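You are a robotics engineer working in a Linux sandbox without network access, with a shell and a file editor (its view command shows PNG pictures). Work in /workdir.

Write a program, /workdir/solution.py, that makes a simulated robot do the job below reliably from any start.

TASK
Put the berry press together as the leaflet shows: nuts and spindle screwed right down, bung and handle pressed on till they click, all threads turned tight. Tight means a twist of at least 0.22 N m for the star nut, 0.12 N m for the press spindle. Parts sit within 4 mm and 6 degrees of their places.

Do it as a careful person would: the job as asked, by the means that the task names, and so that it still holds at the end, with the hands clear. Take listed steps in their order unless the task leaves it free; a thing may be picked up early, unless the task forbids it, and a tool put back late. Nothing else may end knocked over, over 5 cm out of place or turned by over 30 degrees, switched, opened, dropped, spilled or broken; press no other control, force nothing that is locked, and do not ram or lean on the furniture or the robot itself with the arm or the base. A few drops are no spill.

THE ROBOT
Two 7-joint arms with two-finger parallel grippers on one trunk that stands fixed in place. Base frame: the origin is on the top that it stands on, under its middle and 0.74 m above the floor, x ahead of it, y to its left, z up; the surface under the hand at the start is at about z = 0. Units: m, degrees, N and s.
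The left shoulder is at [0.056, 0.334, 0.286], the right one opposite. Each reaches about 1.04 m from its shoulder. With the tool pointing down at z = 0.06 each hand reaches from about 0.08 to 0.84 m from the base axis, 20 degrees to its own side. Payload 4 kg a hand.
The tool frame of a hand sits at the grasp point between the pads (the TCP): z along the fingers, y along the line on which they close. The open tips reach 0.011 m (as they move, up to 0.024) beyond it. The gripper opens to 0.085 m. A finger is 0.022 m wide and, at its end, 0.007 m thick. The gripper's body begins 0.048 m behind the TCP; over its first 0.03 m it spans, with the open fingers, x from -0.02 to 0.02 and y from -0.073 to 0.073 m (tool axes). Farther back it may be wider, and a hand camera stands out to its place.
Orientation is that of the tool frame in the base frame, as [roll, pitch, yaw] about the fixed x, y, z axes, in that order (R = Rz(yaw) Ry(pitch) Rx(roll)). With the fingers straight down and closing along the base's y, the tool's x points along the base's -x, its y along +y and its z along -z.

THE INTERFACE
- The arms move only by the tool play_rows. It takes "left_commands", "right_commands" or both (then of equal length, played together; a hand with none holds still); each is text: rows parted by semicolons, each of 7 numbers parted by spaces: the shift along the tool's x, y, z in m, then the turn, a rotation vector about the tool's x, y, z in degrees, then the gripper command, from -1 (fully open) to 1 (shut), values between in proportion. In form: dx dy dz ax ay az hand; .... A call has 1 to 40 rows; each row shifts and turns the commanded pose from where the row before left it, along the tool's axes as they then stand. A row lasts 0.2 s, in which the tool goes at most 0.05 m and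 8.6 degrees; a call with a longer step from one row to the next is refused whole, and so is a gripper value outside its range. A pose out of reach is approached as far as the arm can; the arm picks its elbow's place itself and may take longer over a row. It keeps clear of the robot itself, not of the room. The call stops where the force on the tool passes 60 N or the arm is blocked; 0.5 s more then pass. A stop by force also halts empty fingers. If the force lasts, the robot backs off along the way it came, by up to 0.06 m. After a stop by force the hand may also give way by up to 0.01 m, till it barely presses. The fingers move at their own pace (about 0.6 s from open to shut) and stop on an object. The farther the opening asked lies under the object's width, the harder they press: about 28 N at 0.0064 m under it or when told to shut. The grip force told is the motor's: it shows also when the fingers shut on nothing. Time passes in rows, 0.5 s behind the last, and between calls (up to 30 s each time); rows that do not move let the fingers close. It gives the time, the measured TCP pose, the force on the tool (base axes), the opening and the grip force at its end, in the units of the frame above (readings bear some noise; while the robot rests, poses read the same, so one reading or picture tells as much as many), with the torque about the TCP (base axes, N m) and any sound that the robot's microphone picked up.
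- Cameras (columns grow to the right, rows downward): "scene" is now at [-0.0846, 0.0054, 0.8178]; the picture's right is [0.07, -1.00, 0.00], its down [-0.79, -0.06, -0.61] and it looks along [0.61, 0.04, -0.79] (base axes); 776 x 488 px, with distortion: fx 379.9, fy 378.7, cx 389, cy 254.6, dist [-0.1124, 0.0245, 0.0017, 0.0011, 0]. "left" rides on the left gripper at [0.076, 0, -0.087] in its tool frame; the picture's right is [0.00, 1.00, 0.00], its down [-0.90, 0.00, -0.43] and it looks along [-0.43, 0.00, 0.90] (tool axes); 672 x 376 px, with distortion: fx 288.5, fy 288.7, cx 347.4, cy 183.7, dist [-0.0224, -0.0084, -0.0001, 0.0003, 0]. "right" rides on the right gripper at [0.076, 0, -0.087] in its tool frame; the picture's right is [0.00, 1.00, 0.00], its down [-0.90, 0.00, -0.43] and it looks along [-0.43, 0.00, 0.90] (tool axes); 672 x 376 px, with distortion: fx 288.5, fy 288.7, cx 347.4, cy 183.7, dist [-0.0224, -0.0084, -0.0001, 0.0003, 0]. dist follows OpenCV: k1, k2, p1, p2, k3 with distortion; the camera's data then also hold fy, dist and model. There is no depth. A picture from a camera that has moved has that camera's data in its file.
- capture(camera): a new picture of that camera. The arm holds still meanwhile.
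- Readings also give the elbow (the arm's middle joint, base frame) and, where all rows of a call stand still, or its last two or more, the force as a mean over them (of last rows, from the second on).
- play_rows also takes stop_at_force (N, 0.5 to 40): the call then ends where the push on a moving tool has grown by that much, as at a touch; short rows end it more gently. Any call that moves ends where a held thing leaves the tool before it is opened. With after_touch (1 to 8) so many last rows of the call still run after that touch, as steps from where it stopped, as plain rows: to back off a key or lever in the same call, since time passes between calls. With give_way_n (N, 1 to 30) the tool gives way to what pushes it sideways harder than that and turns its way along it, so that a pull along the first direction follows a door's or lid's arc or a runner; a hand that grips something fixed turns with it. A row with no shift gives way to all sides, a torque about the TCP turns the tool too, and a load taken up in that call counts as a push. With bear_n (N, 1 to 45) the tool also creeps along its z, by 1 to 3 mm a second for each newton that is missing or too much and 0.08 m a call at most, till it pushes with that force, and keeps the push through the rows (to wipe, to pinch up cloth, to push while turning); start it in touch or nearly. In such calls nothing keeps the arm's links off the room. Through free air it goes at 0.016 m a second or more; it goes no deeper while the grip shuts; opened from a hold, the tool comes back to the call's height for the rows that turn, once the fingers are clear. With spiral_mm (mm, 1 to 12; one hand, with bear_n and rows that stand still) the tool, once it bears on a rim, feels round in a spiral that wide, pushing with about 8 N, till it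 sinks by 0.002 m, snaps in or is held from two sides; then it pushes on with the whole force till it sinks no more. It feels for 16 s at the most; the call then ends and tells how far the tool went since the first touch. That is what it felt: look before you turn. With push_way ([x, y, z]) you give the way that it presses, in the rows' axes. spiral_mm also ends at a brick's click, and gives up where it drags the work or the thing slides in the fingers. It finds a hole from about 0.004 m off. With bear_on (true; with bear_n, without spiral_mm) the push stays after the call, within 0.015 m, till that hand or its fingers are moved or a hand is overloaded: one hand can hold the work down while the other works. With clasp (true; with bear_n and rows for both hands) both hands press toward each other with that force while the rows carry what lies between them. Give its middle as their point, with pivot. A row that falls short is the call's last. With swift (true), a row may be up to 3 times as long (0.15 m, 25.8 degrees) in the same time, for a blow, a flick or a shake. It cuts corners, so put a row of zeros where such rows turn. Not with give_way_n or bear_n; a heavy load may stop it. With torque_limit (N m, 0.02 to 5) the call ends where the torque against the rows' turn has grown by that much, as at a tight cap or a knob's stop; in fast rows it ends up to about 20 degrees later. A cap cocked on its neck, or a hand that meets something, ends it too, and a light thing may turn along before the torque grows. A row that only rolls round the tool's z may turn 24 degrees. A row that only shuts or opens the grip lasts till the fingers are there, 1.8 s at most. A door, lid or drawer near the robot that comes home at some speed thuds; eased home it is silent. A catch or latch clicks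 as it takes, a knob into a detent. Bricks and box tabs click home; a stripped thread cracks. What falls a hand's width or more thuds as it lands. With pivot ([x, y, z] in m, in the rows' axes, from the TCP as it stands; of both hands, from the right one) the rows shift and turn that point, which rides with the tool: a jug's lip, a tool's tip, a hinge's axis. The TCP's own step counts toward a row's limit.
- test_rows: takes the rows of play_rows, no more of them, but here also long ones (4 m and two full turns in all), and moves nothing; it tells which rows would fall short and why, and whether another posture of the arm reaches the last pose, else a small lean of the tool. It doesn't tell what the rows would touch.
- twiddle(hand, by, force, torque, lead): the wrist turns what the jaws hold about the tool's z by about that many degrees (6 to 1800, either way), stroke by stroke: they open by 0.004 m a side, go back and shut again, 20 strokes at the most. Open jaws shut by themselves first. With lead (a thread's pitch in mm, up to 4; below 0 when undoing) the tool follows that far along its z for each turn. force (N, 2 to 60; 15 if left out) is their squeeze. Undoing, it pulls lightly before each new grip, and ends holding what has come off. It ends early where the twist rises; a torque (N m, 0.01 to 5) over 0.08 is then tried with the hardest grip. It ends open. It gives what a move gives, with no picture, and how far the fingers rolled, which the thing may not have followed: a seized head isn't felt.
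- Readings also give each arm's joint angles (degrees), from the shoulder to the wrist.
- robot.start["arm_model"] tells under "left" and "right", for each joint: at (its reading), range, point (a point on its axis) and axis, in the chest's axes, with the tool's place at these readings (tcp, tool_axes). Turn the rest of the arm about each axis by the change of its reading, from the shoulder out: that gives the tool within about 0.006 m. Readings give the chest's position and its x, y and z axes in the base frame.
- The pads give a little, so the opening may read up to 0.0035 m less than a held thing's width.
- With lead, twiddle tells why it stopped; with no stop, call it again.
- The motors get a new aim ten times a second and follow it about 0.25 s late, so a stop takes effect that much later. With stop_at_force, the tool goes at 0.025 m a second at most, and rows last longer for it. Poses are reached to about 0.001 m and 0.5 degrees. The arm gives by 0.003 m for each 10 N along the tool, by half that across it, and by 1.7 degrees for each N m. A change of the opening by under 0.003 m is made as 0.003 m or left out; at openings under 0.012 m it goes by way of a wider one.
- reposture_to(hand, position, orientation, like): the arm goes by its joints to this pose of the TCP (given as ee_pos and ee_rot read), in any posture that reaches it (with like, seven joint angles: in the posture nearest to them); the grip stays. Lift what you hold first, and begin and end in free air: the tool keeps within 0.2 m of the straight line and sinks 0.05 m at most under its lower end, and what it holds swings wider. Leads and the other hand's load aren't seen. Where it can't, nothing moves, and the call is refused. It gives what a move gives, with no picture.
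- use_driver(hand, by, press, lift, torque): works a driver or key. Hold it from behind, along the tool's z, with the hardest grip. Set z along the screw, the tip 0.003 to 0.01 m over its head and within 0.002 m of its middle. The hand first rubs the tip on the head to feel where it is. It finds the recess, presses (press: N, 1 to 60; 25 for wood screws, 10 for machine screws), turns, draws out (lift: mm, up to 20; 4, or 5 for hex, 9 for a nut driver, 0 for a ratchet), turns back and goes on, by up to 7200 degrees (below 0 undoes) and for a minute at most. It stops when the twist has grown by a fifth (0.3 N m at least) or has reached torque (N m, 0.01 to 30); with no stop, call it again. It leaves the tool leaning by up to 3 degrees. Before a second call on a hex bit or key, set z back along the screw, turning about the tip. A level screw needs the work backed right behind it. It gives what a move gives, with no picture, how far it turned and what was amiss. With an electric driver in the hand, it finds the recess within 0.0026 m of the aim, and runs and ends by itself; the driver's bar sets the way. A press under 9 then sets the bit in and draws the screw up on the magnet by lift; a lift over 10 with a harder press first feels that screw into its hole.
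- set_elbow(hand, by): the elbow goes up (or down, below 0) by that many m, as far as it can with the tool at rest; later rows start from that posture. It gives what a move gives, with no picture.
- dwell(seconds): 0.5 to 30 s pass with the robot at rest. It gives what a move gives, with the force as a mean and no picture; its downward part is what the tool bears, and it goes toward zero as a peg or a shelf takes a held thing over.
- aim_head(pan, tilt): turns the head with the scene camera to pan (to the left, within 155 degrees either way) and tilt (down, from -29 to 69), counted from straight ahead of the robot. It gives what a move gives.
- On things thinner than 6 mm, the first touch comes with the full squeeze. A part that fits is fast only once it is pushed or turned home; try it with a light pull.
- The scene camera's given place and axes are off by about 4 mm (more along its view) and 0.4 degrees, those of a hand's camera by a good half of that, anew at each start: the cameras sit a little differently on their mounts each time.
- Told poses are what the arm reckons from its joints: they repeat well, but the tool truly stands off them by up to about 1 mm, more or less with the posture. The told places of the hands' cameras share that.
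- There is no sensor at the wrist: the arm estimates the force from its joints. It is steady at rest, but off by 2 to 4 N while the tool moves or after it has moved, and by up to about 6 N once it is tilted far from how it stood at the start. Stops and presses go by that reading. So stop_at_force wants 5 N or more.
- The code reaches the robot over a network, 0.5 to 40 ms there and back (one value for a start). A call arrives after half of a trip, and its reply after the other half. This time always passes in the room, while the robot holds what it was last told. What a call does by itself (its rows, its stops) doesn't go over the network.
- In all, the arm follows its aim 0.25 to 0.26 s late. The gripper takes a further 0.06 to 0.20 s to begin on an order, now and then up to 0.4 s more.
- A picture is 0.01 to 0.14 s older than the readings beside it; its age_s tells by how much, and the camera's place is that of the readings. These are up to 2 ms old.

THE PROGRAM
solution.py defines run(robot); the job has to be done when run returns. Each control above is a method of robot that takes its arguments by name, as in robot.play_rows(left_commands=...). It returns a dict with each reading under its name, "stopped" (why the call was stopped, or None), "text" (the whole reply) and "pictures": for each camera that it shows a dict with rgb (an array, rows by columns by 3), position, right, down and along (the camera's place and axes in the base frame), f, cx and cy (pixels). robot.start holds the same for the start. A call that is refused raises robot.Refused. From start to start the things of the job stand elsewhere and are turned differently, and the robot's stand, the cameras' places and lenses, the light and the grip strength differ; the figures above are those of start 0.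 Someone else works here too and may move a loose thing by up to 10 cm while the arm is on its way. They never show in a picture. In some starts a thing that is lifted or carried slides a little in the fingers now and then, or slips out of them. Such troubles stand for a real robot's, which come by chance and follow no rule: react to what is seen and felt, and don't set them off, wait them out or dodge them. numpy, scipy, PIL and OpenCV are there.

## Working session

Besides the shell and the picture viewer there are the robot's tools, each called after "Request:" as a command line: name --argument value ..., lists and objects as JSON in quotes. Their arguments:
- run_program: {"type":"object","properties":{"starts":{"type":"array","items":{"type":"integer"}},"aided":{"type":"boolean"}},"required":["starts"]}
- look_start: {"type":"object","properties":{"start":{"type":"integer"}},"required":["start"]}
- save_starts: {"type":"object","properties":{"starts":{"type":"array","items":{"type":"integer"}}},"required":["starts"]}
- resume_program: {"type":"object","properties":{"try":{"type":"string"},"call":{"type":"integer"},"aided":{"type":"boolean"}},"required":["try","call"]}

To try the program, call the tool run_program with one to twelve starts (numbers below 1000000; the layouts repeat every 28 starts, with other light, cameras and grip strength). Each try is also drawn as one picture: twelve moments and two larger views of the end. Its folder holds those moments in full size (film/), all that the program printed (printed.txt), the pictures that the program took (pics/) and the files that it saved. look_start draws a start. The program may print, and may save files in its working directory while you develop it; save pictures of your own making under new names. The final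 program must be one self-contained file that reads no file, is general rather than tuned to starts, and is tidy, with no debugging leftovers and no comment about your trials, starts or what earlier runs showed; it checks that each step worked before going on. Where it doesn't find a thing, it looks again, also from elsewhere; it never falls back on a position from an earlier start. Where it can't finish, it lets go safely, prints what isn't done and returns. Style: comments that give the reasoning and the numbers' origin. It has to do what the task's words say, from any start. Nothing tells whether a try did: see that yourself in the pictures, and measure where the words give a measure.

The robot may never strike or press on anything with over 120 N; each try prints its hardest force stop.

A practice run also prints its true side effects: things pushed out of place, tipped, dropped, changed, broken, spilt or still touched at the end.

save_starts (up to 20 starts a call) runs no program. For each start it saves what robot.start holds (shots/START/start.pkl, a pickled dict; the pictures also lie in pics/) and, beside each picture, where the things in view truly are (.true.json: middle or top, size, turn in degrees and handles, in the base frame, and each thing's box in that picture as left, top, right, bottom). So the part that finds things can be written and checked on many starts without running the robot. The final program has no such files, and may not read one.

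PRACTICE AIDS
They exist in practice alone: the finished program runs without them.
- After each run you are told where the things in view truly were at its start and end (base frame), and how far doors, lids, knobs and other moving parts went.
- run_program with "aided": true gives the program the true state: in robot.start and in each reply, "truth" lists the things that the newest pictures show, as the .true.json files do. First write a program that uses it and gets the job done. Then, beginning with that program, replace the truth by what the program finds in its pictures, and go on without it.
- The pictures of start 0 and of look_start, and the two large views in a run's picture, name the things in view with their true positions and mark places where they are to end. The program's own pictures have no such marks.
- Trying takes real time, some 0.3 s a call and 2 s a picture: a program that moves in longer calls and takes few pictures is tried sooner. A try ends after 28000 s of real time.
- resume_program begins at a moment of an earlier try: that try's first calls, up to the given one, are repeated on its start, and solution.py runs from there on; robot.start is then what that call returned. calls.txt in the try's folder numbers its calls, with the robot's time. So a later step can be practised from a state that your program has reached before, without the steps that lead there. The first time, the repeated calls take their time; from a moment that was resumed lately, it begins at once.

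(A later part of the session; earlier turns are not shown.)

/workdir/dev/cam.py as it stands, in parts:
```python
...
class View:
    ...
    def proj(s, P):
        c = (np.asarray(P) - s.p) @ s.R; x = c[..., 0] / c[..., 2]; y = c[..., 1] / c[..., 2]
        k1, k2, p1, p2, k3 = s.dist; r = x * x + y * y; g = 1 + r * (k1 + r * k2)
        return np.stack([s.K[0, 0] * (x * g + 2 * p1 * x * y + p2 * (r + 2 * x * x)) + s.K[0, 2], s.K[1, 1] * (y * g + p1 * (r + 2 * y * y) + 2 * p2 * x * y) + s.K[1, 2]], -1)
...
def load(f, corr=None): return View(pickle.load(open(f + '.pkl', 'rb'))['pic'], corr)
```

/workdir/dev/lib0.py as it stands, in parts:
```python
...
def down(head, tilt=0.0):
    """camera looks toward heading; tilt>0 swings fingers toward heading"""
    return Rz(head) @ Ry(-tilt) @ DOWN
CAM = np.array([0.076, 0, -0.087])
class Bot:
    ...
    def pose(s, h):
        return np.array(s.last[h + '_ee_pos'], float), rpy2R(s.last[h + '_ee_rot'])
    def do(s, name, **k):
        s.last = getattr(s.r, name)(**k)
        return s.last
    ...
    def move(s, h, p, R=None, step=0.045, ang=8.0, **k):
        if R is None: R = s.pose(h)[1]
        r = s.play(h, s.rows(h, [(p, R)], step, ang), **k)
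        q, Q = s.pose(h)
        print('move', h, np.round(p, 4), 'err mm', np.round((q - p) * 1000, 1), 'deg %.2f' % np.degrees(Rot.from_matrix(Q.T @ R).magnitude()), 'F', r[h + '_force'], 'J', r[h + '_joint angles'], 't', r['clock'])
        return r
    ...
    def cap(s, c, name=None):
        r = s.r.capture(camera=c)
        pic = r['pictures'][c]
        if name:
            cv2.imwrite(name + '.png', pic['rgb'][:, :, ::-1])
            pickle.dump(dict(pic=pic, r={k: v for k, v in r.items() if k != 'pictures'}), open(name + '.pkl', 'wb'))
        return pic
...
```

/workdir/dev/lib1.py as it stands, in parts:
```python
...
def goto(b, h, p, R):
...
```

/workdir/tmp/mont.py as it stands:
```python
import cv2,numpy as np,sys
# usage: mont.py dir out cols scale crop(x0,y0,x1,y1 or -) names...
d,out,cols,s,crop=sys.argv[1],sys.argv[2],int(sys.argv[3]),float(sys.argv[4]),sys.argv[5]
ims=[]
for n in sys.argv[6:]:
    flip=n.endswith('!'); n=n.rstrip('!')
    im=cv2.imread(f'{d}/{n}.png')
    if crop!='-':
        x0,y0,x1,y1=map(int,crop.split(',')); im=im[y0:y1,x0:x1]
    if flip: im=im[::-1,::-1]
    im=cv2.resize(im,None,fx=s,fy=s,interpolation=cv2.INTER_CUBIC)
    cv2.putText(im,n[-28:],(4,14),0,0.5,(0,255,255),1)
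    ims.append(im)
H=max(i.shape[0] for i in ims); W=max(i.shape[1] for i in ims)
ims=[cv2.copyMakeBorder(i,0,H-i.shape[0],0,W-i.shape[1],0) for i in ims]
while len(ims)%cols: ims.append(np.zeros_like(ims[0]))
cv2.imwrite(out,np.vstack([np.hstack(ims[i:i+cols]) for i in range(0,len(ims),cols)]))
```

Request:
run_program --starts '[0,21,23]' --aided true

```text
start 0: the program ran to its end; ended at 289 s after 122 calls; force stops 0; side effects: citrus press lever was changed; picture: runs/007_start0/film.png
truly, at the start (base frame, m): berry press base middle [0.462, 0.033, 0.089], turned 97.0 degrees; drain plate middle [0.643, -0.177, 0.024], turned -88.0 degrees; press basket middle [0.682, -0.336, 0.052], turned -51.0 degrees; wooden ram middle [0.43, -0.251, 0.055], turned -146.0 degrees; press yoke middle [0.529, 0.319, 0.02], turned 97.0 degrees; spacer sleeve middle [0.436, 0.231, 0.075], turned 95.0 degrees; spacer sleeve middle [0.43, 0.3, 0.075], turned 95.0 degrees; star nut middle [0.635, 0.249, 0.02], turned 95.0 degrees; star nut middle [0.661, 0.322, 0.02], turned -131.0 degrees; press spindle middle [0.434, 0.421, 0.021], turned -64.0 degrees; press handle middle [0.554, 0.483, 0.021], turned -34.0 degrees; outlet bung middle [0.583, 0.365, 0.018], turned 51.0 degrees; berry press leaflet middle [0.202, -0.041, 0.133], turned 101.0 degrees; press fittings board middle [0.526, 0.349, 0.02], turned 95.0 degrees; press parts board middle [0.538, -0.266, 0.005], turned 96.0 degrees
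truly, at the end (base frame, m): berry press base middle [0.462, 0.033, 0.089], turned 97.0 degrees; drain plate middle [0.643, -0.177, 0.024], turned -88.0 degrees; press basket middle [0.682, -0.336, 0.052], turned -51.0 degrees; wooden ram middle [0.43, -0.251, 0.055], turned -146.0 degrees; press yoke middle [0.529, 0.319, 0.02], turned 97.0 degrees; spacer sleeve middle [0.436, 0.231, 0.075], turned 95.0 degrees; spacer sleeve middle [0.43, 0.3, 0.075], turned 95.0 degrees; star nut middle [0.635, 0.249, 0.02], turned 95.0 degrees; star nut middle [0.661, 0.322, 0.02], turned -131.0 degrees; press spindle middle [0.437, 0.423, 0.021], turned 0.0 degrees; press handle middle [0.518, 0.448, 0.021], turned -36.0 degrees; outlet bung middle [0.585, 0.363, 0.018], turned -27.0 degrees; press parts board middle [0.538, -0.266, 0.005], turned 96.0 degrees; press fittings board middle [0.526, 0.349, 0.02], turned 95.0 degrees; berry press leaflet middle [0.202, -0.041, 0.133], turned 101.0 degrees; yellow t-shirt middle [0.279, -0.568, 0.032], its own corners (two of the hem, then the upper outer ends) [[0.275, -0.489, 0.001], [0.283, -0.561, 0.001], [0.181, -0.617, 0.001], [0.356, -0.513, 0.001]], the middle of its top edge [0.257, -0.652, 0.005], 21% lying open
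truly, parts that move: citrus press lever turns from 80 (shut) to 0 (open) degrees: 80 at the start, 65.8 to 80 on the way, 65.8 at the end
 11.2, 78.0, -51.8] t 242.4
move right [ 0.449  -0.0506  0.27  ] err mm [ 0.4 -0.1 -0.1] deg 0.58 F [-0.2, 0.5, -0.1] J [12.8, 34.4, -34.0, 72.5, 10.9, 84.2, -51.5] t 243.2
goto right [ 0.604 -0.177  0.27 ] err [-0.2 -0.2 -0.1] 0.20 dq [ 2.  1.  2. -1.  0.  0.  0.] dt 8.9 
move right [ 0.6037 -0.177   0.0893] err mm [0.6 1.9 0.4] deg 0.39 F [3.6, 0.5, 0.0] J [0.4, 42.2, -32.4, 114.9, 105.7, 33.1, 63.5] t 253.6
move right [ 0.6037 -0.177   0.27  ] err mm [-0.5 -1.8 -0.5] deg 0.30 F [2.7, -0.4, -1.0] J [-12.9, 25.3, -49.1, 102.2, 57.6, 41.8, 113.2] t 255.2
goto right [ 0.643 -0.185  0.27 ] err [-0.1 -0.7  0. ] 0.25 dq [ 0.  1.  0. -0.  0. -0.  0.] dt 3.0 
move right [ 0.643  -0.1846  0.0993] err mm [-0.5  0.9  0. ] deg 0.30 F [0.9, 0.1, -0.2] J [1.9, 53.3, -26.2, 66.7, 23.0, 65.2, 61.3] t 259.7
move right [ 0.643  -0.1846  0.27  ] err mm [ 0.  -0.6  0.9] deg 0.32 F [-0.7, -0.7, -1.0] J [3.2, 45.5, -27.9, 49.0, 19.3, 89.0, 66.2] t 261.0
goto right [ 0.608 -0.336  0.27 ] err [-0.6  0.  -0.3] 0.27 dq [ 2.  1.  2. -1.  1. -0. -1.] dt 4.4 
move right [ 0.608  -0.336   0.1389] err mm [-0.2 -0.1 -0.1] deg 0.27 F [1.9, -1.4, 0.3] J [-16.7, 30.4, -21.2, 118.0, 102.2, 9.9, 82.5] t 267.4
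move right [ 0.608 -0.336  0.27 ] err mm [0.3 0.3 0.3] deg 0.37 F [2.2, -1.3, -1.2] J [-41.6, 23.5, -54.9, 106.6, 46.5, 30.6, 140.6] t 269.5
goto right [ 0.682 -0.326  0.27 ] err [ 0.   0.2 -0.4] 0.24 dq [-0.  1. -2. -1.  2.  0. -0.] dt 3.8 
move right [ 0.682  -0.3264  0.1653] err mm [ 0.  -0.7  1.2] deg 0.24 F [0.3, 0.0, 0.9] J [-11.3, 52.4, -28.6, 55.6, 22.7, 76.7, 77.5] t 274.4
move right [ 0.682  -0.3264  0.27  ] err mm [ 0.4  1.2 -2. ] deg 0.30 F [-0.4, 0.2, -0.9] J [-8.9, 49.6, -28.7, 41.3, 21.2, 92.5, 80.5] t 276.2
goto right [ 0.43  -0.194  0.27 ] err [ 0.6 -0.3 -0.5] 0.10 dq [ 1.  1.  1. -1. -0. -0.  0.] dt 3.8 
move right [ 0.43   -0.1944  0.1291] err mm [-0.4  0.6  0.4] deg 0.14 F [-0.5, 1.1, 1.3] J [25.7, 42.3, -23.1, 96.0, 39.4, 77.7, 22.7] t 281.3
move right [ 0.43   -0.1944  0.27  ] err mm [-0.2 -0.   0.5] deg 0.22 F [0.5, 0.3, 0.2] J [24.2, 30.6, -25.2, 86.0, 34.5, 94.7, 34.7] t 282.8
goto right [ 0.431 -0.251  0.27 ] err [-0.2  0.3  0.2] 0.35 dq [ 4.  1.  4. -2. -0. -0.  1.] dt 4.0 
move right [ 0.431  -0.251   0.1473] err mm [ 1.   0.4 -0.9] deg 0.47 F [-0.5, 0.6, -1.2] J [-23.2, 30.8, -49.2, 111.4, 29.3, 51.3, -40.8] t 287.9
move right [ 0.431 -0.251  0.27 ] err mm [-1.1 -0.1  1.5] deg 0.71 F [-0.6, 0.5, -0.9] J [-30.9, 19.8, -57.2, 99.2, 18.0, 70.0, -31.0] t 289.0

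start 21: the program ran to its end; ended at 30 s after 16 calls; force stops 0; side effects: none; picture: runs/007_start21/film.png
truly, at the start (base frame, m): berry press base middle [0.428, 0.077, 0.089], turned 85.0 degrees; drain plate middle [0.483, -0.287, 0.024], turned 158.0 degrees; press basket middle [0.64, -0.293, 0.05], turned 170.0 degrees; wooden ram middle [0.33, -0.254, 0.053], turned -79.0 degrees; press yoke middle [0.481, 0.359, 0.02], turned 86.0 degrees; spacer sleeve middle [0.372, 0.291, 0.075], turned 84.0 degrees; spacer sleeve middle [0.38, 0.361, 0.075], turned 84.0 degrees; star nut middle [0.649, 0.256, 0.016], turned 81.0 degrees; star nut middle [0.603, 0.343, 0.02], turned 43.0 degrees; press spindle middle [0.367, 0.423, 0.021], turned 140.0 degrees; press handle middle [0.477, 0.508, 0.021], turned -15.0 degrees; outlet bung middle [0.577, 0.443, 0.018], turned -12.0 degrees; press fittings board middle [0.484, 0.389, 0.02], turned 84.0 degrees; berry press leaflet middle [0.167, -0.028, 0.133], turned 89.0 degrees; press parts board middle [0.485, -0.215, 0.005], turned 90.0 degrees
truly, at the end (base frame, m): berry press base middle [0.428, 0.077, 0.089], turned 85.0 degrees; drain plate middle [0.483, -0.287, 0.024], turned 158.0 degrees; press basket middle [0.64, -0.293, 0.05], turned 170.0 degrees; wooden ram middle [0.33, -0.254, 0.053], turned -79.0 degrees; press yoke middle [0.481, 0.359, 0.02], turned 86.0 degrees; spacer sleeve middle [0.372, 0.291, 0.075], turned 84.0 degrees; spacer sleeve middle [0.38, 0.361, 0.075], turned 84.0 degrees; star nut middle [0.649, 0.256, 0.016], turned 81.0 degrees; star nut middle [0.603, 0.343, 0.02], turned 43.0 degrees; press spindle middle [0.367, 0.423, 0.021], turned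 140.0 degrees; press handle middle [0.477, 0.508, 0.021], turned -15.0 degrees; outlet bung middle [0.577, 0.443, 0.018], turned -12.0 degrees; berry press leaflet middle [0.167, -0.028, 0.133], turned 89.0 degrees; press fittings board middle [0.484, 0.389, 0.02], turned 84.0 degrees; press parts board middle [0.485, -0.215, 0.005], turned 90.0 degrees
goto left [0.67  0.256 0.27 ] err [-0.1  0.  -0.4] 0.22 dq [ 1.  1.  0. -2.  1.  0.  0.] dt 3.2 
move left [0.6695 0.256  0.0683] err mm [ 1.1 -0.5  0.5] deg 0.30 F [1.6, -0.2, 0.4] J [-13.1, 63.1, -48.4, 64.3, 45.0, 70.0, 147.2] t 4.7
move left [0.6695 0.256  0.27  ] err mm [-0.5 -0.2 -0.4] deg 0.00 F [1.0, -2.6, 0.0] J [-8.8, 52.4, -50.9, 44.1, 38.1, 95.2, 155.9] t 6.3
goto left [0.649 0.267 0.27 ] err [ 0.6 -0.1 -0.3] 0.33 dq [ 0.  1. -0. -1.  1.  0.  0.] dt 5.0 
move left [0.649  0.2671 0.0711] err mm [ 0.4 -0.4  1. ] deg 0.18 F [0.3, -0.9, 0.5] J [-1.0, 55.4, -25.5, 68.7, 33.7, 65.6, 59.3] t 12.8
move left [0.649  0.2671 0.27  ] err mm [-0.9 -0.5  0.1] deg 0.42 F [-2.2, -2.5, 0.2] J [0.4, 45.3, -27.5, 50.1, 28.3, 91.5, 68.5] t 14.4
goto left [0.63  0.249 0.27 ] err [-0.1  0.1 -0.3] 0.17 dq [ 0.  1.  1. -1.  0. -0.  0.] dt 6.1 
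move left [0.6297 0.249  0.0683] err mm [ 0.5 -0.9 -0.1] deg 0.14 F [0.9, -2.0, 2.0] J [-5.4, 52.7, -26.6, 75.2, 25.0, 57.8, -45.3] t 22.0
move left [0.6297 0.249  0.27  ] err mm [-0.9  1.5  0.6] deg 0.32 F [0.1, -1.0, 0.8] J [-5.3, 41.7, -29.9, 57.1, 19.4, 85.5, -39.9] t 23.6
goto left [0.649 0.255 0.27 ] err [0.1 0.1 0.1] 0.23 dq [-0.  1. -0. -1.  0. -0.  0.] dt 3.5 
move left [0.649  0.2546 0.0722] err mm [-0.5  0.6 -0.6] deg 0.28 F [0.6, -0.4, 1.8] J [-17.0, 55.9, -28.6, 72.2, 4.3, 55.5, -92.6] t 28.6
move left [0.649  0.2546 0.27  ] err mm [-0.5  0.1  0.7] deg 0.31 F [0.4, -1.4, -1.4] J [-16.4, 44.6, -31.8, 55.7, 1.8, 81.6, -97.0] t 30.3

start 23: the program ran to its end; ended at 46 s after 16 calls; force stops 0; side effects: none; picture: runs/007_start23/film.png
truly, at the start (base frame, m): berry press base middle [0.469, 0.02, 0.089], turned -175.0 degrees; drain plate middle [0.64, -0.2, 0.024], turned 92.0 degrees; press basket middle [0.626, -0.343, 0.052], turned -173.0 degrees; wooden ram middle [0.462, -0.275, 0.055], turned -146.0 degrees; press yoke middle [0.55, 0.296, 0.02], turned 94.0 degrees; spacer sleeve middle [0.452, 0.213, 0.075], turned 92.0 degrees; spacer sleeve middle [0.45, 0.283, 0.075], turned 92.0 degrees; star nut middle [0.612, 0.227, 0.02], turned 38.0 degrees; star nut middle [0.631, 0.296, 0.02], turned 88.0 degrees; press spindle middle [0.424, 0.393, 0.021], turned -13.0 degrees; press handle middle [0.542, 0.527, 0.012], turned -159.0 degrees; outlet bung middle [0.679, 0.336, 0.018], turned 135.0 degrees; berry press leaflet middle [0.226, 0.019, 0.133], turned 90.0 degrees; press parts board middle [0.574, -0.277, 0.005], turned 92.0 degrees; press fittings board middle [0.549, 0.326, 0.02], turned 92.0 degrees
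truly, at the end (base frame, m): berry press base middle [0.469, 0.02, 0.089], turned -175.0 degrees; drain plate middle [0.64, -0.2, 0.024], turned 92.0 degrees; press basket middle [0.626, -0.343, 0.052], turned -173.0 degrees; wooden ram middle [0.462, -0.275, 0.055], turned -146.0 degrees; press yoke middle [0.55, 0.296, 0.02], turned 94.0 degrees; spacer sleeve middle [0.452, 0.213, 0.075], turned 92.0 degrees; spacer sleeve middle [0.45, 0.283, 0.075], turned 92.0 degrees; star nut middle [0.612, 0.227, 0.02], turned 38.0 degrees; star nut middle [0.631, 0.296, 0.02], turned 88.0 degrees; press spindle middle [0.424, 0.393, 0.021], turned -13.0 degrees; press handle middle [0.596, 0.514, 0.012], turned -157.0 degrees; outlet bung middle [0.679, 0.336, 0.018], turned 135.0 degrees; berry press leaflet middle [0.226, 0.019, 0.133], turned 90.0 degrees; press parts board middle [0.574, -0.277, 0.005], turned 92.0 degrees; press fittings board middle [0.549, 0.326, 0.02], turned 92.0 degrees; citrus press lever middle [0.19, 0.702, 0.386], turned to 80.0 degrees (shut 80.0, open 0.0)
truly, parts that move: citrus press lever turns from 80 (shut) to 0 (open) degrees: 80 at the start, 80 to 80 on the way, 80 at the end
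goto left [0.562 0.527 0.27 ] err [ 0.2 -0.5  0. ] 0.22 dq [ 0.  1.  0. -1.  1.  0. -0.] dt 13.6 
move left [0.5625 0.527  0.0643] err mm [-1.   0.1 -0.3] deg 0.14 F [-0.4, 0.6, 0.3] J [-42.1, 52.4, -38.1, 84.1, -143.8, -56.3, -5.6] t 15.1
move left [0.5625 0.527  0.27  ] err mm [0.2 0.7 1.2] deg 0.32 F [-1.6, 1.0, -1.5] J [-43.3, 40.3, -45.2, 65.8, -152.8, -84.3, 2.8] t 16.8
goto left [0.542 0.538 0.27 ] err [-0.2 -0.3 -0.1] 0.39 dq [ 2.  0.  3. -1. -1.  0.  1.] dt 5.3 
move left [0.542  0.5381 0.0671] err mm [ 1.1 -0.3  0.4] deg 0.23 F [-0.6, -1.1, -0.3] J [-34.6, 46.4, -28.0, 91.8, -140.1, -50.0, -102.8] t 23.6
move left [0.542  0.5381 0.27  ] err mm [-0.9  0.5 -0.4] deg 0.29 F [-0.6, 0.3, -1.2] J [-38.6, 33.0, -36.1, 75.5, -150.8, -77.0, -89.5] t 25.2
goto left [0.523 0.52  0.27 ] err [ 0.4 -0.4 -0.3] 0.24 dq [ 2.  0.  4. -1. -2. -0.  2.] dt 11.1 
move left [0.5227 0.52   0.0643] err mm [0.1 1.3 0.1] deg 0.22 F [-0.9, -1.5, 0.4] J [-39.8, 45.8, -28.5, 93.1, 27.7, 48.1, -20.2] t 37.8
move left [0.5227 0.52   0.27  ] err mm [-0.1 -0.2  0.9] deg 0.33 F [0.7, -0.3, -1.7] J [-42.7, 31.7, -34.9, 76.0, 17.9, 77.4, -11.8] t 39.4
goto left [0.542 0.526 0.27 ] err [ 0.1 -0.  -0.1] 0.14 dq [ 2.  0.  4. -1. -2.  0.  2.] dt 3.5 
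move left [0.542  0.5256 0.0682] err mm [ 0.   0.1 -0.4] deg 0.30 F [-0.5, -1.2, 1.4] J [-45.7, 53.6, -26.2, 77.5, 3.8, 61.9, -64.4] t 44.4
move left [0.542  0.5256 0.27  ] err mm [-1.3  0.2  0.9] deg 0.32 F [0.0, -2.4, 0.2] J [-45.6, 40.6, -28.3, 62.1, -0.6, 88.4, -67.8] t 46.1
```

```bash
cd /workdir; ls runs; grep -h REFUSED runs/00[789]*/printed.txt
```

```text
003_start0
004_start0
005_start0
006_start0
007_start0
007_start21
007_start23
```

```bash
cd /workdir; python3 tmp/mont.py runs tmp/a.png 4 2.6 260,90,435,220 007_start0/{nut0,nut1,nut2,out0,out1,rod0,rod1,rod2} 007_start21/odd{0,1,2,3} 
python3 tmp/mont.py runs tmp/b.png 4 1.7 210,10,485,270 007_start0/{han0,han1,yoke0,slv0,pla0,bas0,ram0,slvt0} 007_start23/odd{0,1,2} 007_start0/spi1
```

```text
(no output)
```

View /workdir/tmp/a.png

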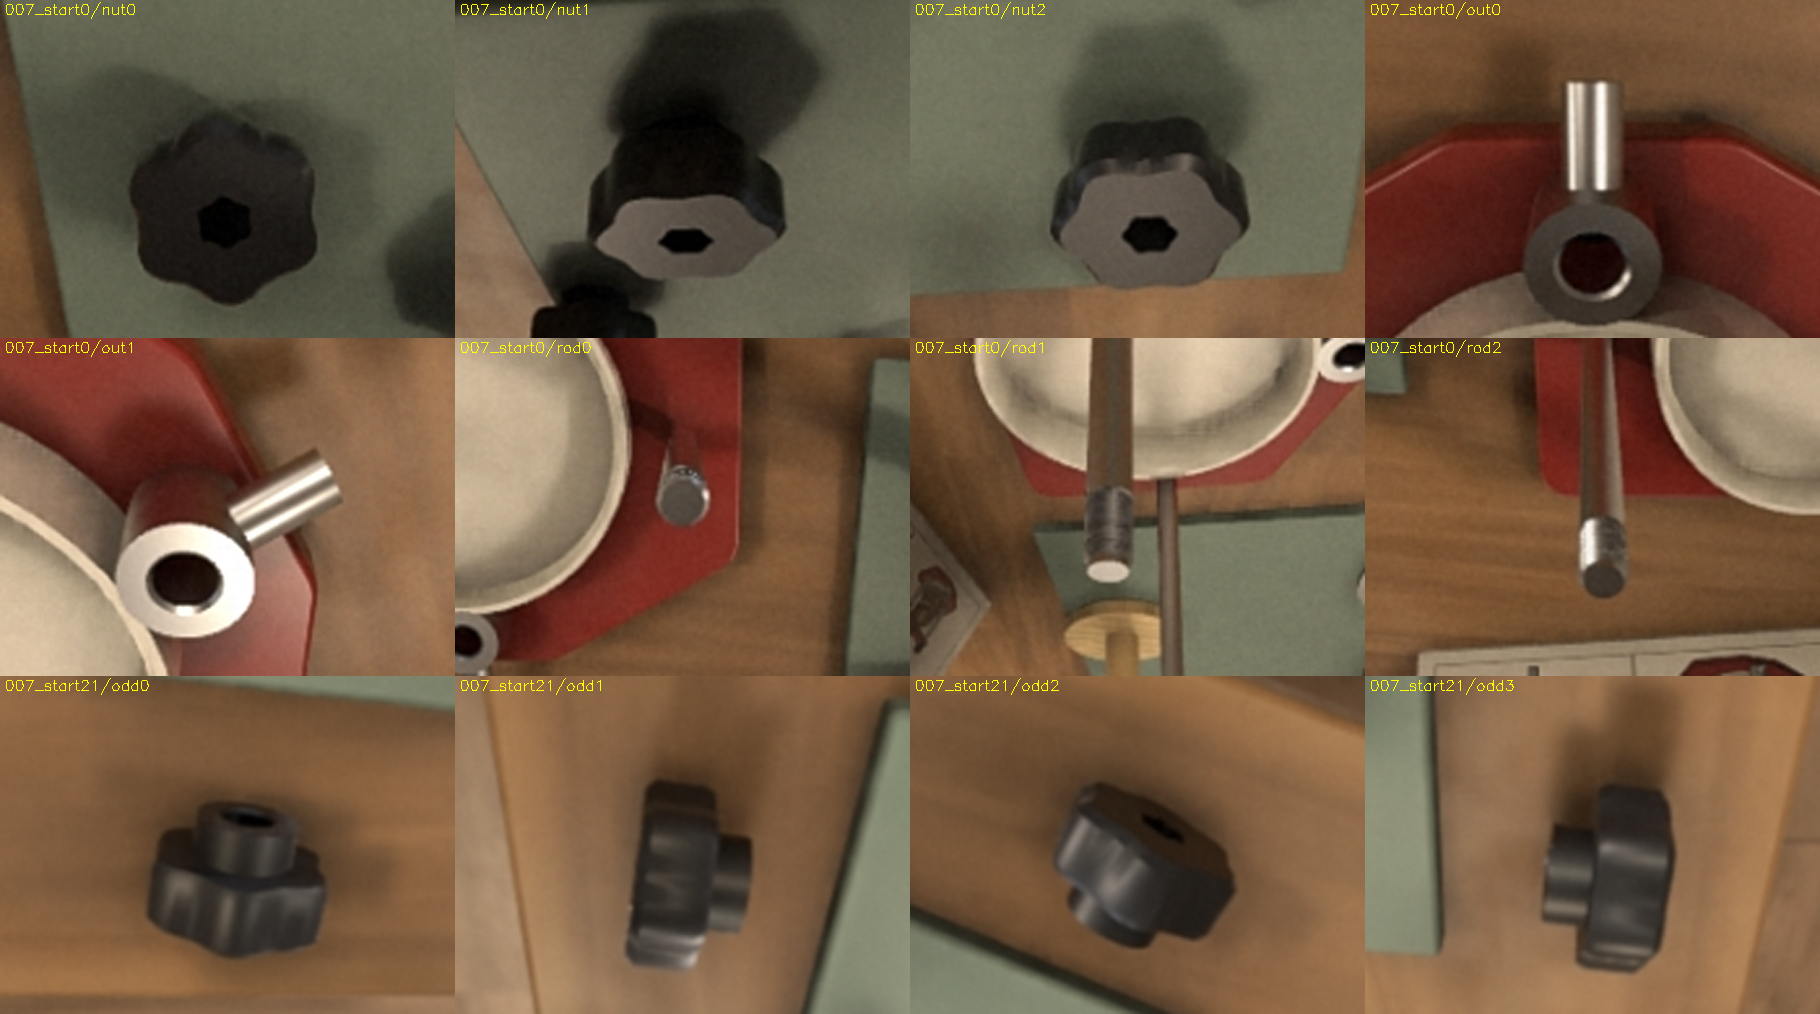

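View /workdir/tmp/b.png

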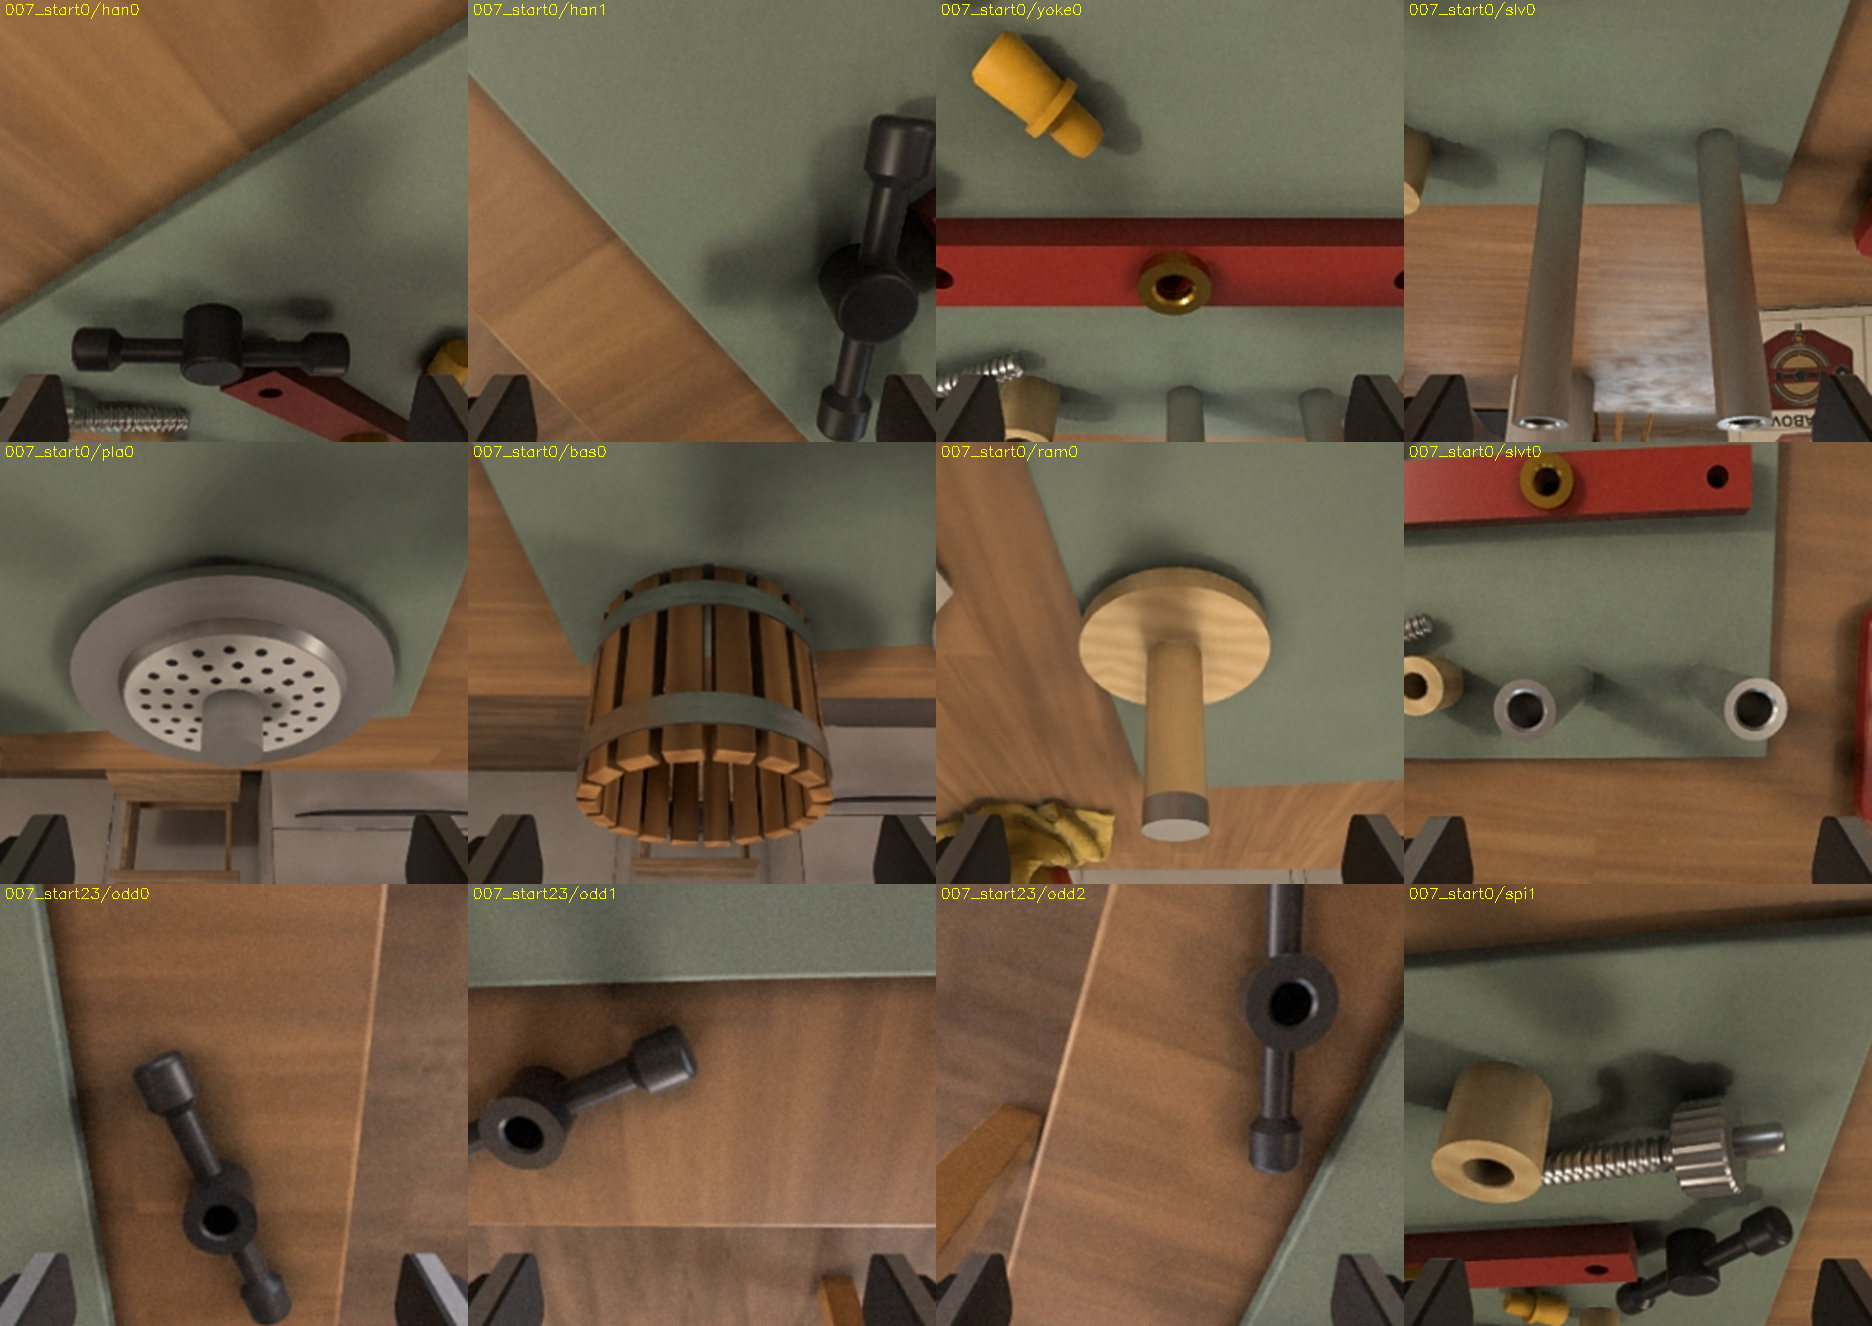

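```bash
cd /workdir; cat > tmp/fing.py <<'E'
import sys; sys.path.insert(0,'dev')
from cam import *
def tip(g): return 0.024-0.057+np.sqrt(0.057**2-(g/2-0.0055)**2)
out=[]
for s,h in ((0,'left'),(5,'right'),(9,'left')):
    st=pickle.load(open(f'shots/{s}/start.pkl','rb')); v=View(st['pictures'][h])
    R=Rot.from_euler('xyz',st[h+'_ee_rot'],degrees=True).as_matrix(); p=np.array(st[h+'_ee_pos']); g=st[h+'_finger_gap']
    print(R.T@(v.p-p), (R.T@v.R).round(4).tolist(), v.K[0,0],v.K[:2,2],v.dist)
    S=4; x0,y0=110,215
    im=cv2.resize((np.clip(v.rgb[y0:,x0:580]/255*1.0,0,1)**0.6*255).astype(np.uint8)[:,:,::-1],None,fx=S,fy=S,interpolation=cv2.INTER_CUBIC)
    for sg in(-1,1):
        for x in(-.011,.011):
            for y in(0,.007):
                for z in(0,-.0375):
                    uv=v.proj(p+R@[x,sg*(g/2+y),tip(g)+z]); cv2.circle(im,tuple(((uv-[x0,y0]+.5)*S-.5).round().astype(int)),2,(0,255,0),-1)
    out.append(im)
cv2.imwrite('tmp/a.png',np.vstack(out[:2]))
E
python3 tmp/fing.py
```

```text
[ 0.07600128  0.00051673 -0.08630103] [[-0.0014, -0.9027, -0.4303], [1.0, -0.0023, 0.0015], [-0.0024, -0.4303, 0.9027]] 288.5 [347.4 183.7] [-0.0224 -0.0084 -0.0001  0.0003  0.    ]
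[ 0.07540023  0.00022007 -0.08689975] [[0.0002, -0.903, -0.4296], [1.0, -0.0001, 0.0006], [-0.0006, -0.4296, 0.903]] 288.5 [347.4 183.7] [-0.0224 -0.0084 -0.0001  0.0003  0.    ]
[ 0.07595124 -0.00066718 -0.08603269] [[0.0017, -0.9022, -0.4313], [1.0, 0.0013, 0.0011], [-0.0004, -0.4313, 0.9022]] 288.5 [347.4 183.7] [-0.0224 -0.0084 -0.0001  0.0003  0.    ]
```

View /workdir/tmp/a.png

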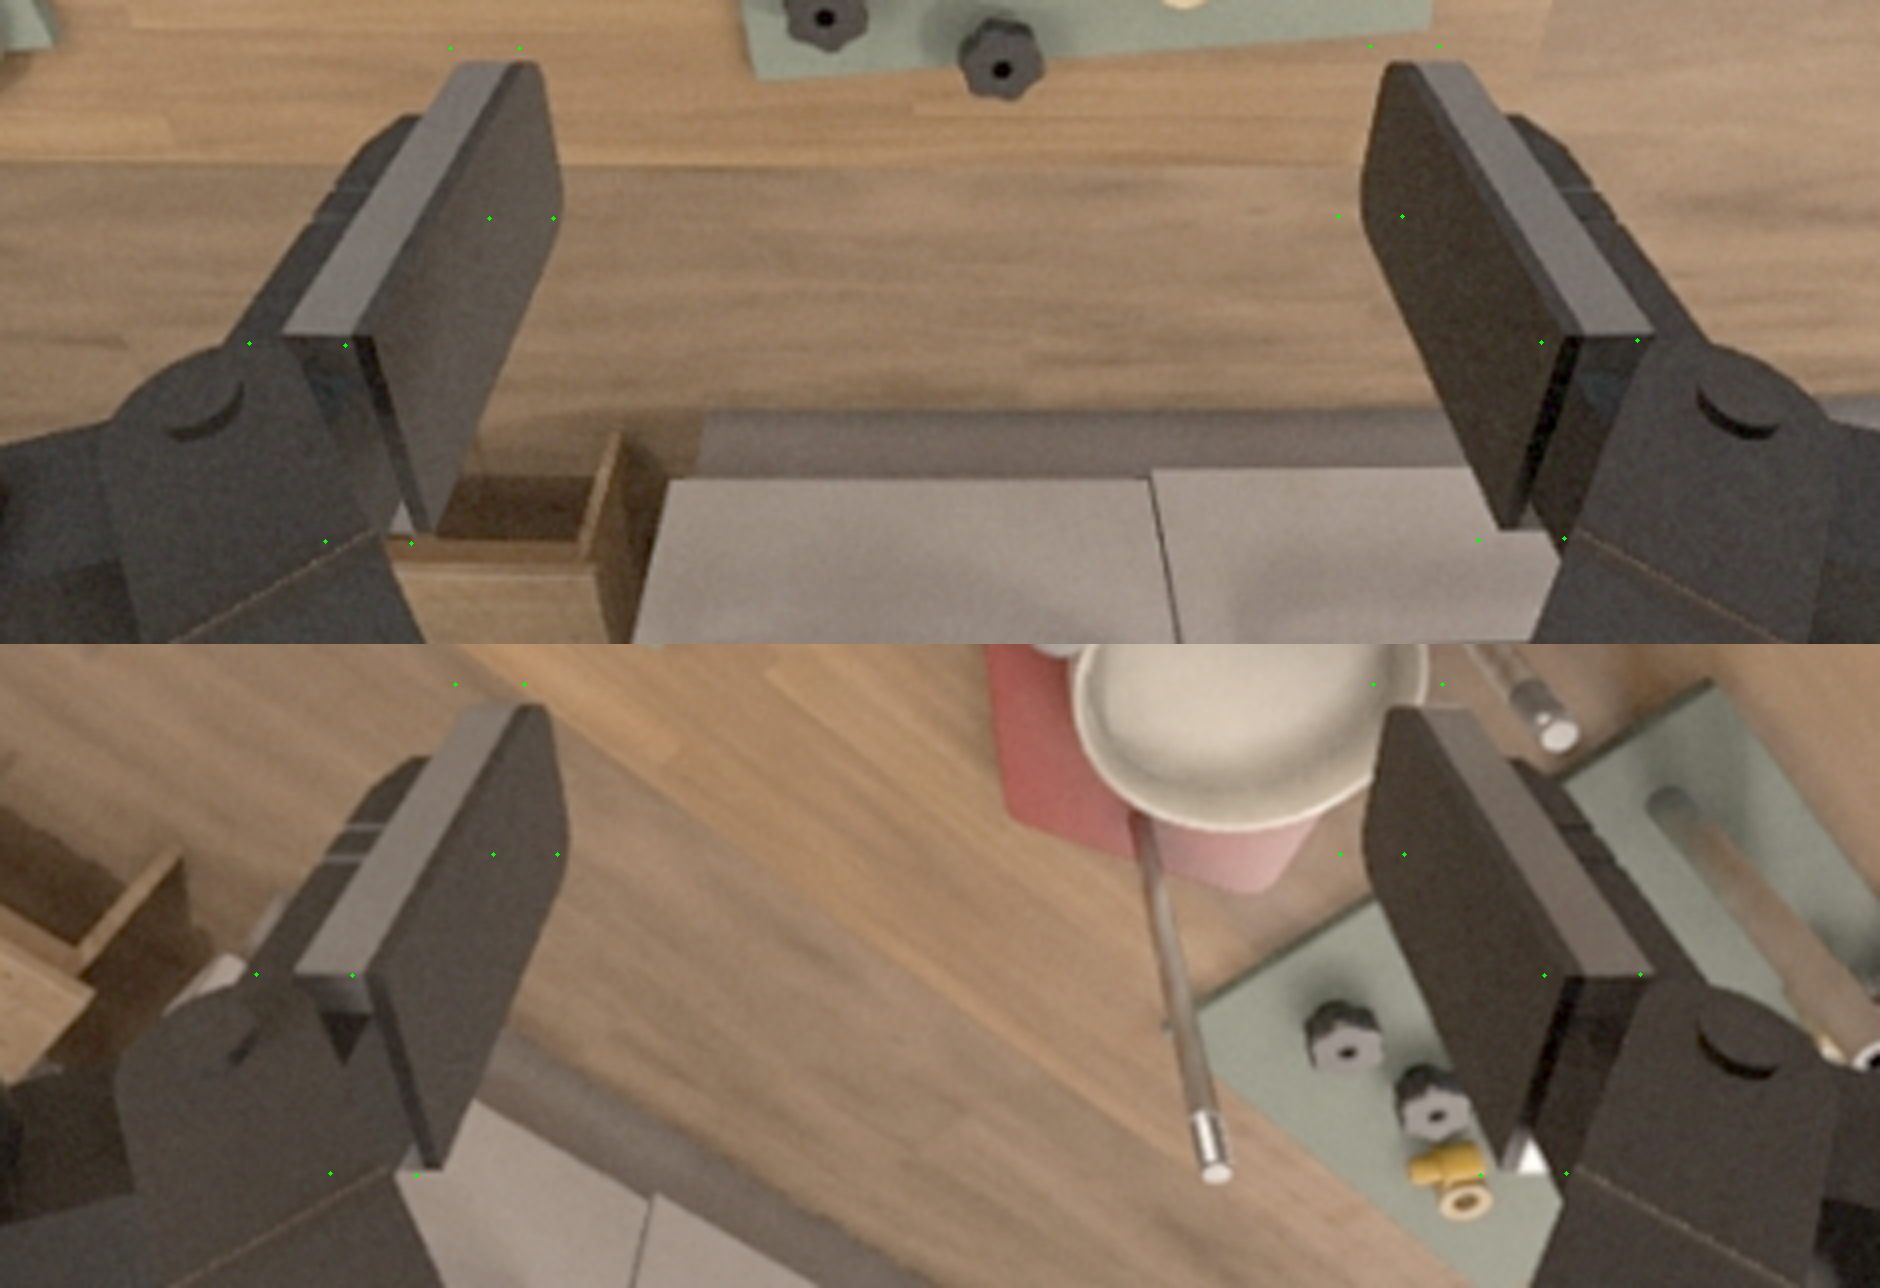

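```bash
cd /workdir; cat > tmp/fing2.py <<'E'
import sys; sys.path.insert(0,'dev')
from cam import *
from scipy.ndimage import map_coordinates, gaussian_filter
# edge segments in px (left finger), from the zoomed picture
def P(x,y): return np.array([(x+.5)/4-.5+110,(y+.5)/4-.5+215])
segs={'Ltip':(P(470,62),P(525,62)),'Lin':(P(546,90),P(560,180)),'Lfar':(P(550,250),P(450,480)),'Lbase':(P(295,335),P(350,335)),
      'Rtip':(P(1400,62),P(1455,62)),'Rin':(P(1381,90),P(1364,180)),'Rfar':(P(1372,250),P(1487,490)),'Rbase':(P(1585,335),P(1640,335))}
rows=[]
for s in range(28):
    st=pickle.load(open(f'shots/{s}/start.pkl','rb'))
    for h in('left','right'):
        v=View(st['pictures'][h]); R=Rot.from_euler('xyz',st[h+'_ee_rot'],degrees=True).as_matrix(); p=np.array(st[h+'_ee_pos'])
        g=gaussian_filter(v.rgb.astype(float).mean(2),0.7); o=[]
        for k,(a,b) in segs.items():
            t=(b-a)/np.linalg.norm(b-a); n=np.array([-t[1],t[0]]); d=np.arange(-7,7.01,.1)
            pts=a+np.linspace(0,1,20)[:,None,None]*(b-a)+d[None,:,None]*n
            pr=map_coordinates(g,[pts[...,1],pts[...,0]],order=3).mean(0); o.append(d[np.abs(np.gradient(pr)).argmax()])
        c=R.T@(v.p-p); pt=v.proj(p+R@[0,0,0.011])
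        rows.append([s,h=='left',*o,*(c*1000),*pt,v.K[0,0],*v.K[:2,2]])
r=np.array(rows); np.set_printoptions(linewidth=200,suppress=True,precision=1)
print(list(segs)); print(r[:16]); print(np.median(r,0)); print(1.48*np.median(np.abs(r-np.median(r,0)),0))
E
python3 tmp/fing2.py
```

```text
['Ltip', 'Lin', 'Lfar', 'Lbase', 'Rtip', 'Rin', 'Rfar', 'Rbase']
[[  0.    1.   -0.4  -0.2  -0.6  -0.2  -0.3   0.9   0.8  -0.3  76.    0.5 -86.3 345.9 247.7 288.5 347.4 183.7]
 [  0.    0.   -1.4  -3.9  -3.4  -4.2  -1.5   2.8   1.2  -4.6  76.1   0.4 -86.8 346.4 247.2 288.5 347.4 183.7]
 [  1.    1.    1.5   5.6   4.5   2.4  -6.7   3.7   4.4   2.   76.   -0.5 -86.2 348.7 247.8 288.5 347.4 183.7]
 [  1.    0.   -7.    2.7   7.   -3.1   7.    5.8   4.9   4.6  76.1  -0.1 -86.5 347.4 247.6 288.5 347.4 183.7]
 [  2.    1.   -7.   -0.4   4.1   6.6  -6.6   7.    3.2  -7.   75.3  -0.2 -86.2 347.5 245.7 288.5 347.4 183.7]
 [  2.    0.   -7.    0.4   6.4  -7.    3.2  -7.    7.    5.   75.    0.3 -86.8 346.3 244.5 288.5 347.4 183.7]
 [  3.    1.   -2.9  -3.8  -2.4  -5.8  -3.    3.7   1.8  -5.8  75.5  -0.4 -86.6 348.4 246.7 288.5 347.4 183.7]
 [  3.    0.    0.8   0.6   0.4  -2.   -0.5   6.3   6.8  -2.1  75.2   0.1 -87.1 347.5 245.5 288.5 347.4 183.7]
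 [  4.    1.    1.4   2.6   2.2  -1.1   0.3   7.    7.   -1.   75.   -0.3 -86.4 347.6 245.5 288.5 347.4 183.7]
 [  4.    0.   -5.4   4.1   7.    0.2  -7.    7.    5.5   2.4  75.1   0.3 -86.9 346.4 244.9 288.5 347.4 183.7]
 [  5.    1.   -3.4   4.    6.1  -3.9  -3.4   5.1   4.    6.5  75.3  -0.4 -86.3 348.4 247.  288.5 347.4 183.7]
 [  5.    0.   -0.6  -2.   -2.2  -1.5   0.3   0.4   0.1  -1.   75.4   0.2 -86.9 346.7 245.8 288.5 347.4 183.7]
 [  6.    1.   -7.   -2.9   1.7  -4.   -7.    7.    2.8  -2.3  75.5  -0.5 -86.5 348.6 246.6 288.5 347.4 183.7]
 [  6.    0.    4.5   5.8   3.    6.2   2.2   4.5   7.    6.4  75.3  -0.1 -87.  347.8 245.4 288.5 347.4 183.7]
 [  7.    1.   -3.4  -6.5   7.   -4.9   1.2   6.6   4.3  -4.9  75.3  -0.5 -86.8 348.4 245.6 288.5 347.4 183.7]
 [  7.    0.   -7.    0.7   5.9  -3.9   7.    1.2   5.4   6.2  75.2  -0.2 -87.  347.6 245.1 288.5 347.4 183.7]]
[ 13.5   0.5  -2.8   0.9   2.1  -1.4  -2.6   4.    4.1  -0.9  75.6  -0.1 -86.7 347.5 246.5 288.5 347.4 183.7]
[10.4  0.7  4.9  4.4  5.   4.1  4.3  4.4  3.7  6.9  0.5  0.5  0.3  1.1  1.1  0.   0.   0. ]
```

```bash
cd /workdir; cat > tmp/c2.py <<'E'
import sys,glob,json; sys.path.insert(0,'dev')
from cam import *
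np.set_printoptions(linewidth=200,suppress=True,precision=2)
import os
d='runs/005_start0'
txt=open(d+'/printed.txt').read().split('\n')
print(open(d+'/leaf0.pkl','rb') and pickle.load(open(d+'/leaf0.pkl','rb'))['r'].keys())
E
python3 tmp/c2.py
cat > dev/e5.py <<'E'
def run(robot):
    b = Bot(robot)
    B = [0.462, 0.033, 0.03]
    log = []
    def shot(h, name):
        pic = b.cap(h); p, R = b.pose(h)
        r2 = b.do('dwell', seconds=0.5); pic2 = b.cap(h); p2, R2 = b.pose(h)
        log.append((h, pic, p, R, pic2, p2, R2, r2[h + '_finger_gap']))
    goto(b, 'right', [0.4, -0.35, 0.35], down(0))
    for h, sg in (('left', 1), ('right', -1)):
        for k, (hd, tl, d) in enumerate([(0, -10, .36), (60, 0, .36), (120, 0, .38), (180, -20, .36), (240, 0, .38), (300, 0, .38), (100, -25, .33), (30, 15, .33), (170, 15, .33)]):
            R = down(sg * hd, tl); look = R @ np.array([-0.43, 0, 0.9]); dn = R @ np.array([-0.9, 0, -0.43])
            p = np.array(B) - look * d + dn * 0.03 - R @ CAM
            if k % 2: b.move(h, p, R)
            elif not goto(b, h, p, R): continue
            shot(h, k)
        goto(b, h, [0.45, 0.35 * sg, 0.35], down(90 * sg))
    pickle.dump(log, open('log.pkl', 'wb'))
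print = lambda *a, **k: None
E
cat dev/lib0.py dev/lib1.py dev/e5.py > solution.py
```

```text
dict_keys(['stopped', 'text', 'taken', 'truth'])
```

Request:
run_program --starts '[0]' --aided true

```text
start 0: the program ran to its end; ended at 100 s after 72 calls; force stops 0; side effects: none; picture: runs/008_start0/film.png
truly, at the start (base frame, m): berry press base middle [0.462, 0.033, 0.089], turned 97.0 degrees; drain plate middle [0.643, -0.177, 0.024], turned -88.0 degrees; press basket middle [0.682, -0.336, 0.052], turned -51.0 degrees; wooden ram middle [0.43, -0.251, 0.055], turned -146.0 degrees; press yoke middle [0.529, 0.319, 0.02], turned 97.0 degrees; spacer sleeve middle [0.436, 0.231, 0.075], turned 95.0 degrees; spacer sleeve middle [0.43, 0.3, 0.075], turned 95.0 degrees; star nut middle [0.635, 0.249, 0.02], turned 95.0 degrees; star nut middle [0.661, 0.322, 0.02], turned -131.0 degrees; press spindle middle [0.434, 0.421, 0.021], turned -64.0 degrees; press handle middle [0.554, 0.483, 0.021], turned -34.0 degrees; outlet bung middle [0.583, 0.365, 0.018], turned 51.0 degrees; berry press leaflet middle [0.202, -0.041, 0.133], turned 101.0 degrees; press fittings board middle [0.526, 0.349, 0.02], turned 95.0 degrees; press parts board middle [0.538, -0.266, 0.005], turned 96.0 degrees
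truly, at the end (base frame, m): berry press base middle [0.462, 0.033, 0.089], turned 97.0 degrees; drain plate middle [0.643, -0.177, 0.024], turned -88.0 degrees; press basket middle [0.682, -0.336, 0.052], turned -51.0 degrees; wooden ram middle [0.43, -0.251, 0.055], turned -146.0 degrees; press yoke middle [0.529, 0.319, 0.02], turned 97.0 degrees; spacer sleeve middle [0.436, 0.231, 0.075], turned 95.0 degrees; spacer sleeve middle [0.43, 0.3, 0.075], turned 95.0 degrees; star nut middle [0.635, 0.249, 0.02], turned 95.0 degrees; star nut middle [0.661, 0.322, 0.02], turned -131.0 degrees; press spindle middle [0.434, 0.421, 0.021], turned -64.0 degrees; press handle middle [0.554, 0.483, 0.021], turned -34.0 degrees; outlet bung middle [0.583, 0.365, 0.018], turned 51.0 degrees; press fittings board middle [0.526, 0.349, 0.02], turned 95.0 degrees; press parts board middle [0.538, -0.266, 0.005], turned 96.0 degrees; yellow t-shirt middle [0.279, -0.568, 0.032], its own corners (two of the hem, then the upper outer ends) [[0.275, -0.489, 0.001], [0.283, -0.561, 0.001], [0.181, -0.617, 0.001], [0.356, -0.513, 0.001]], the middle of its top edge [0.257, -0.652, 0.005], 21% lying open; citrus press lever middle [0.19, 0.702, 0.386], turned to 80.0 degrees (shut 80.0, open 0.0)
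truly, parts that move: citrus press lever turns from 80 (shut) to 0 (open) degrees: 80 at the start, 80 to 80 on the way, 80 at the end
```

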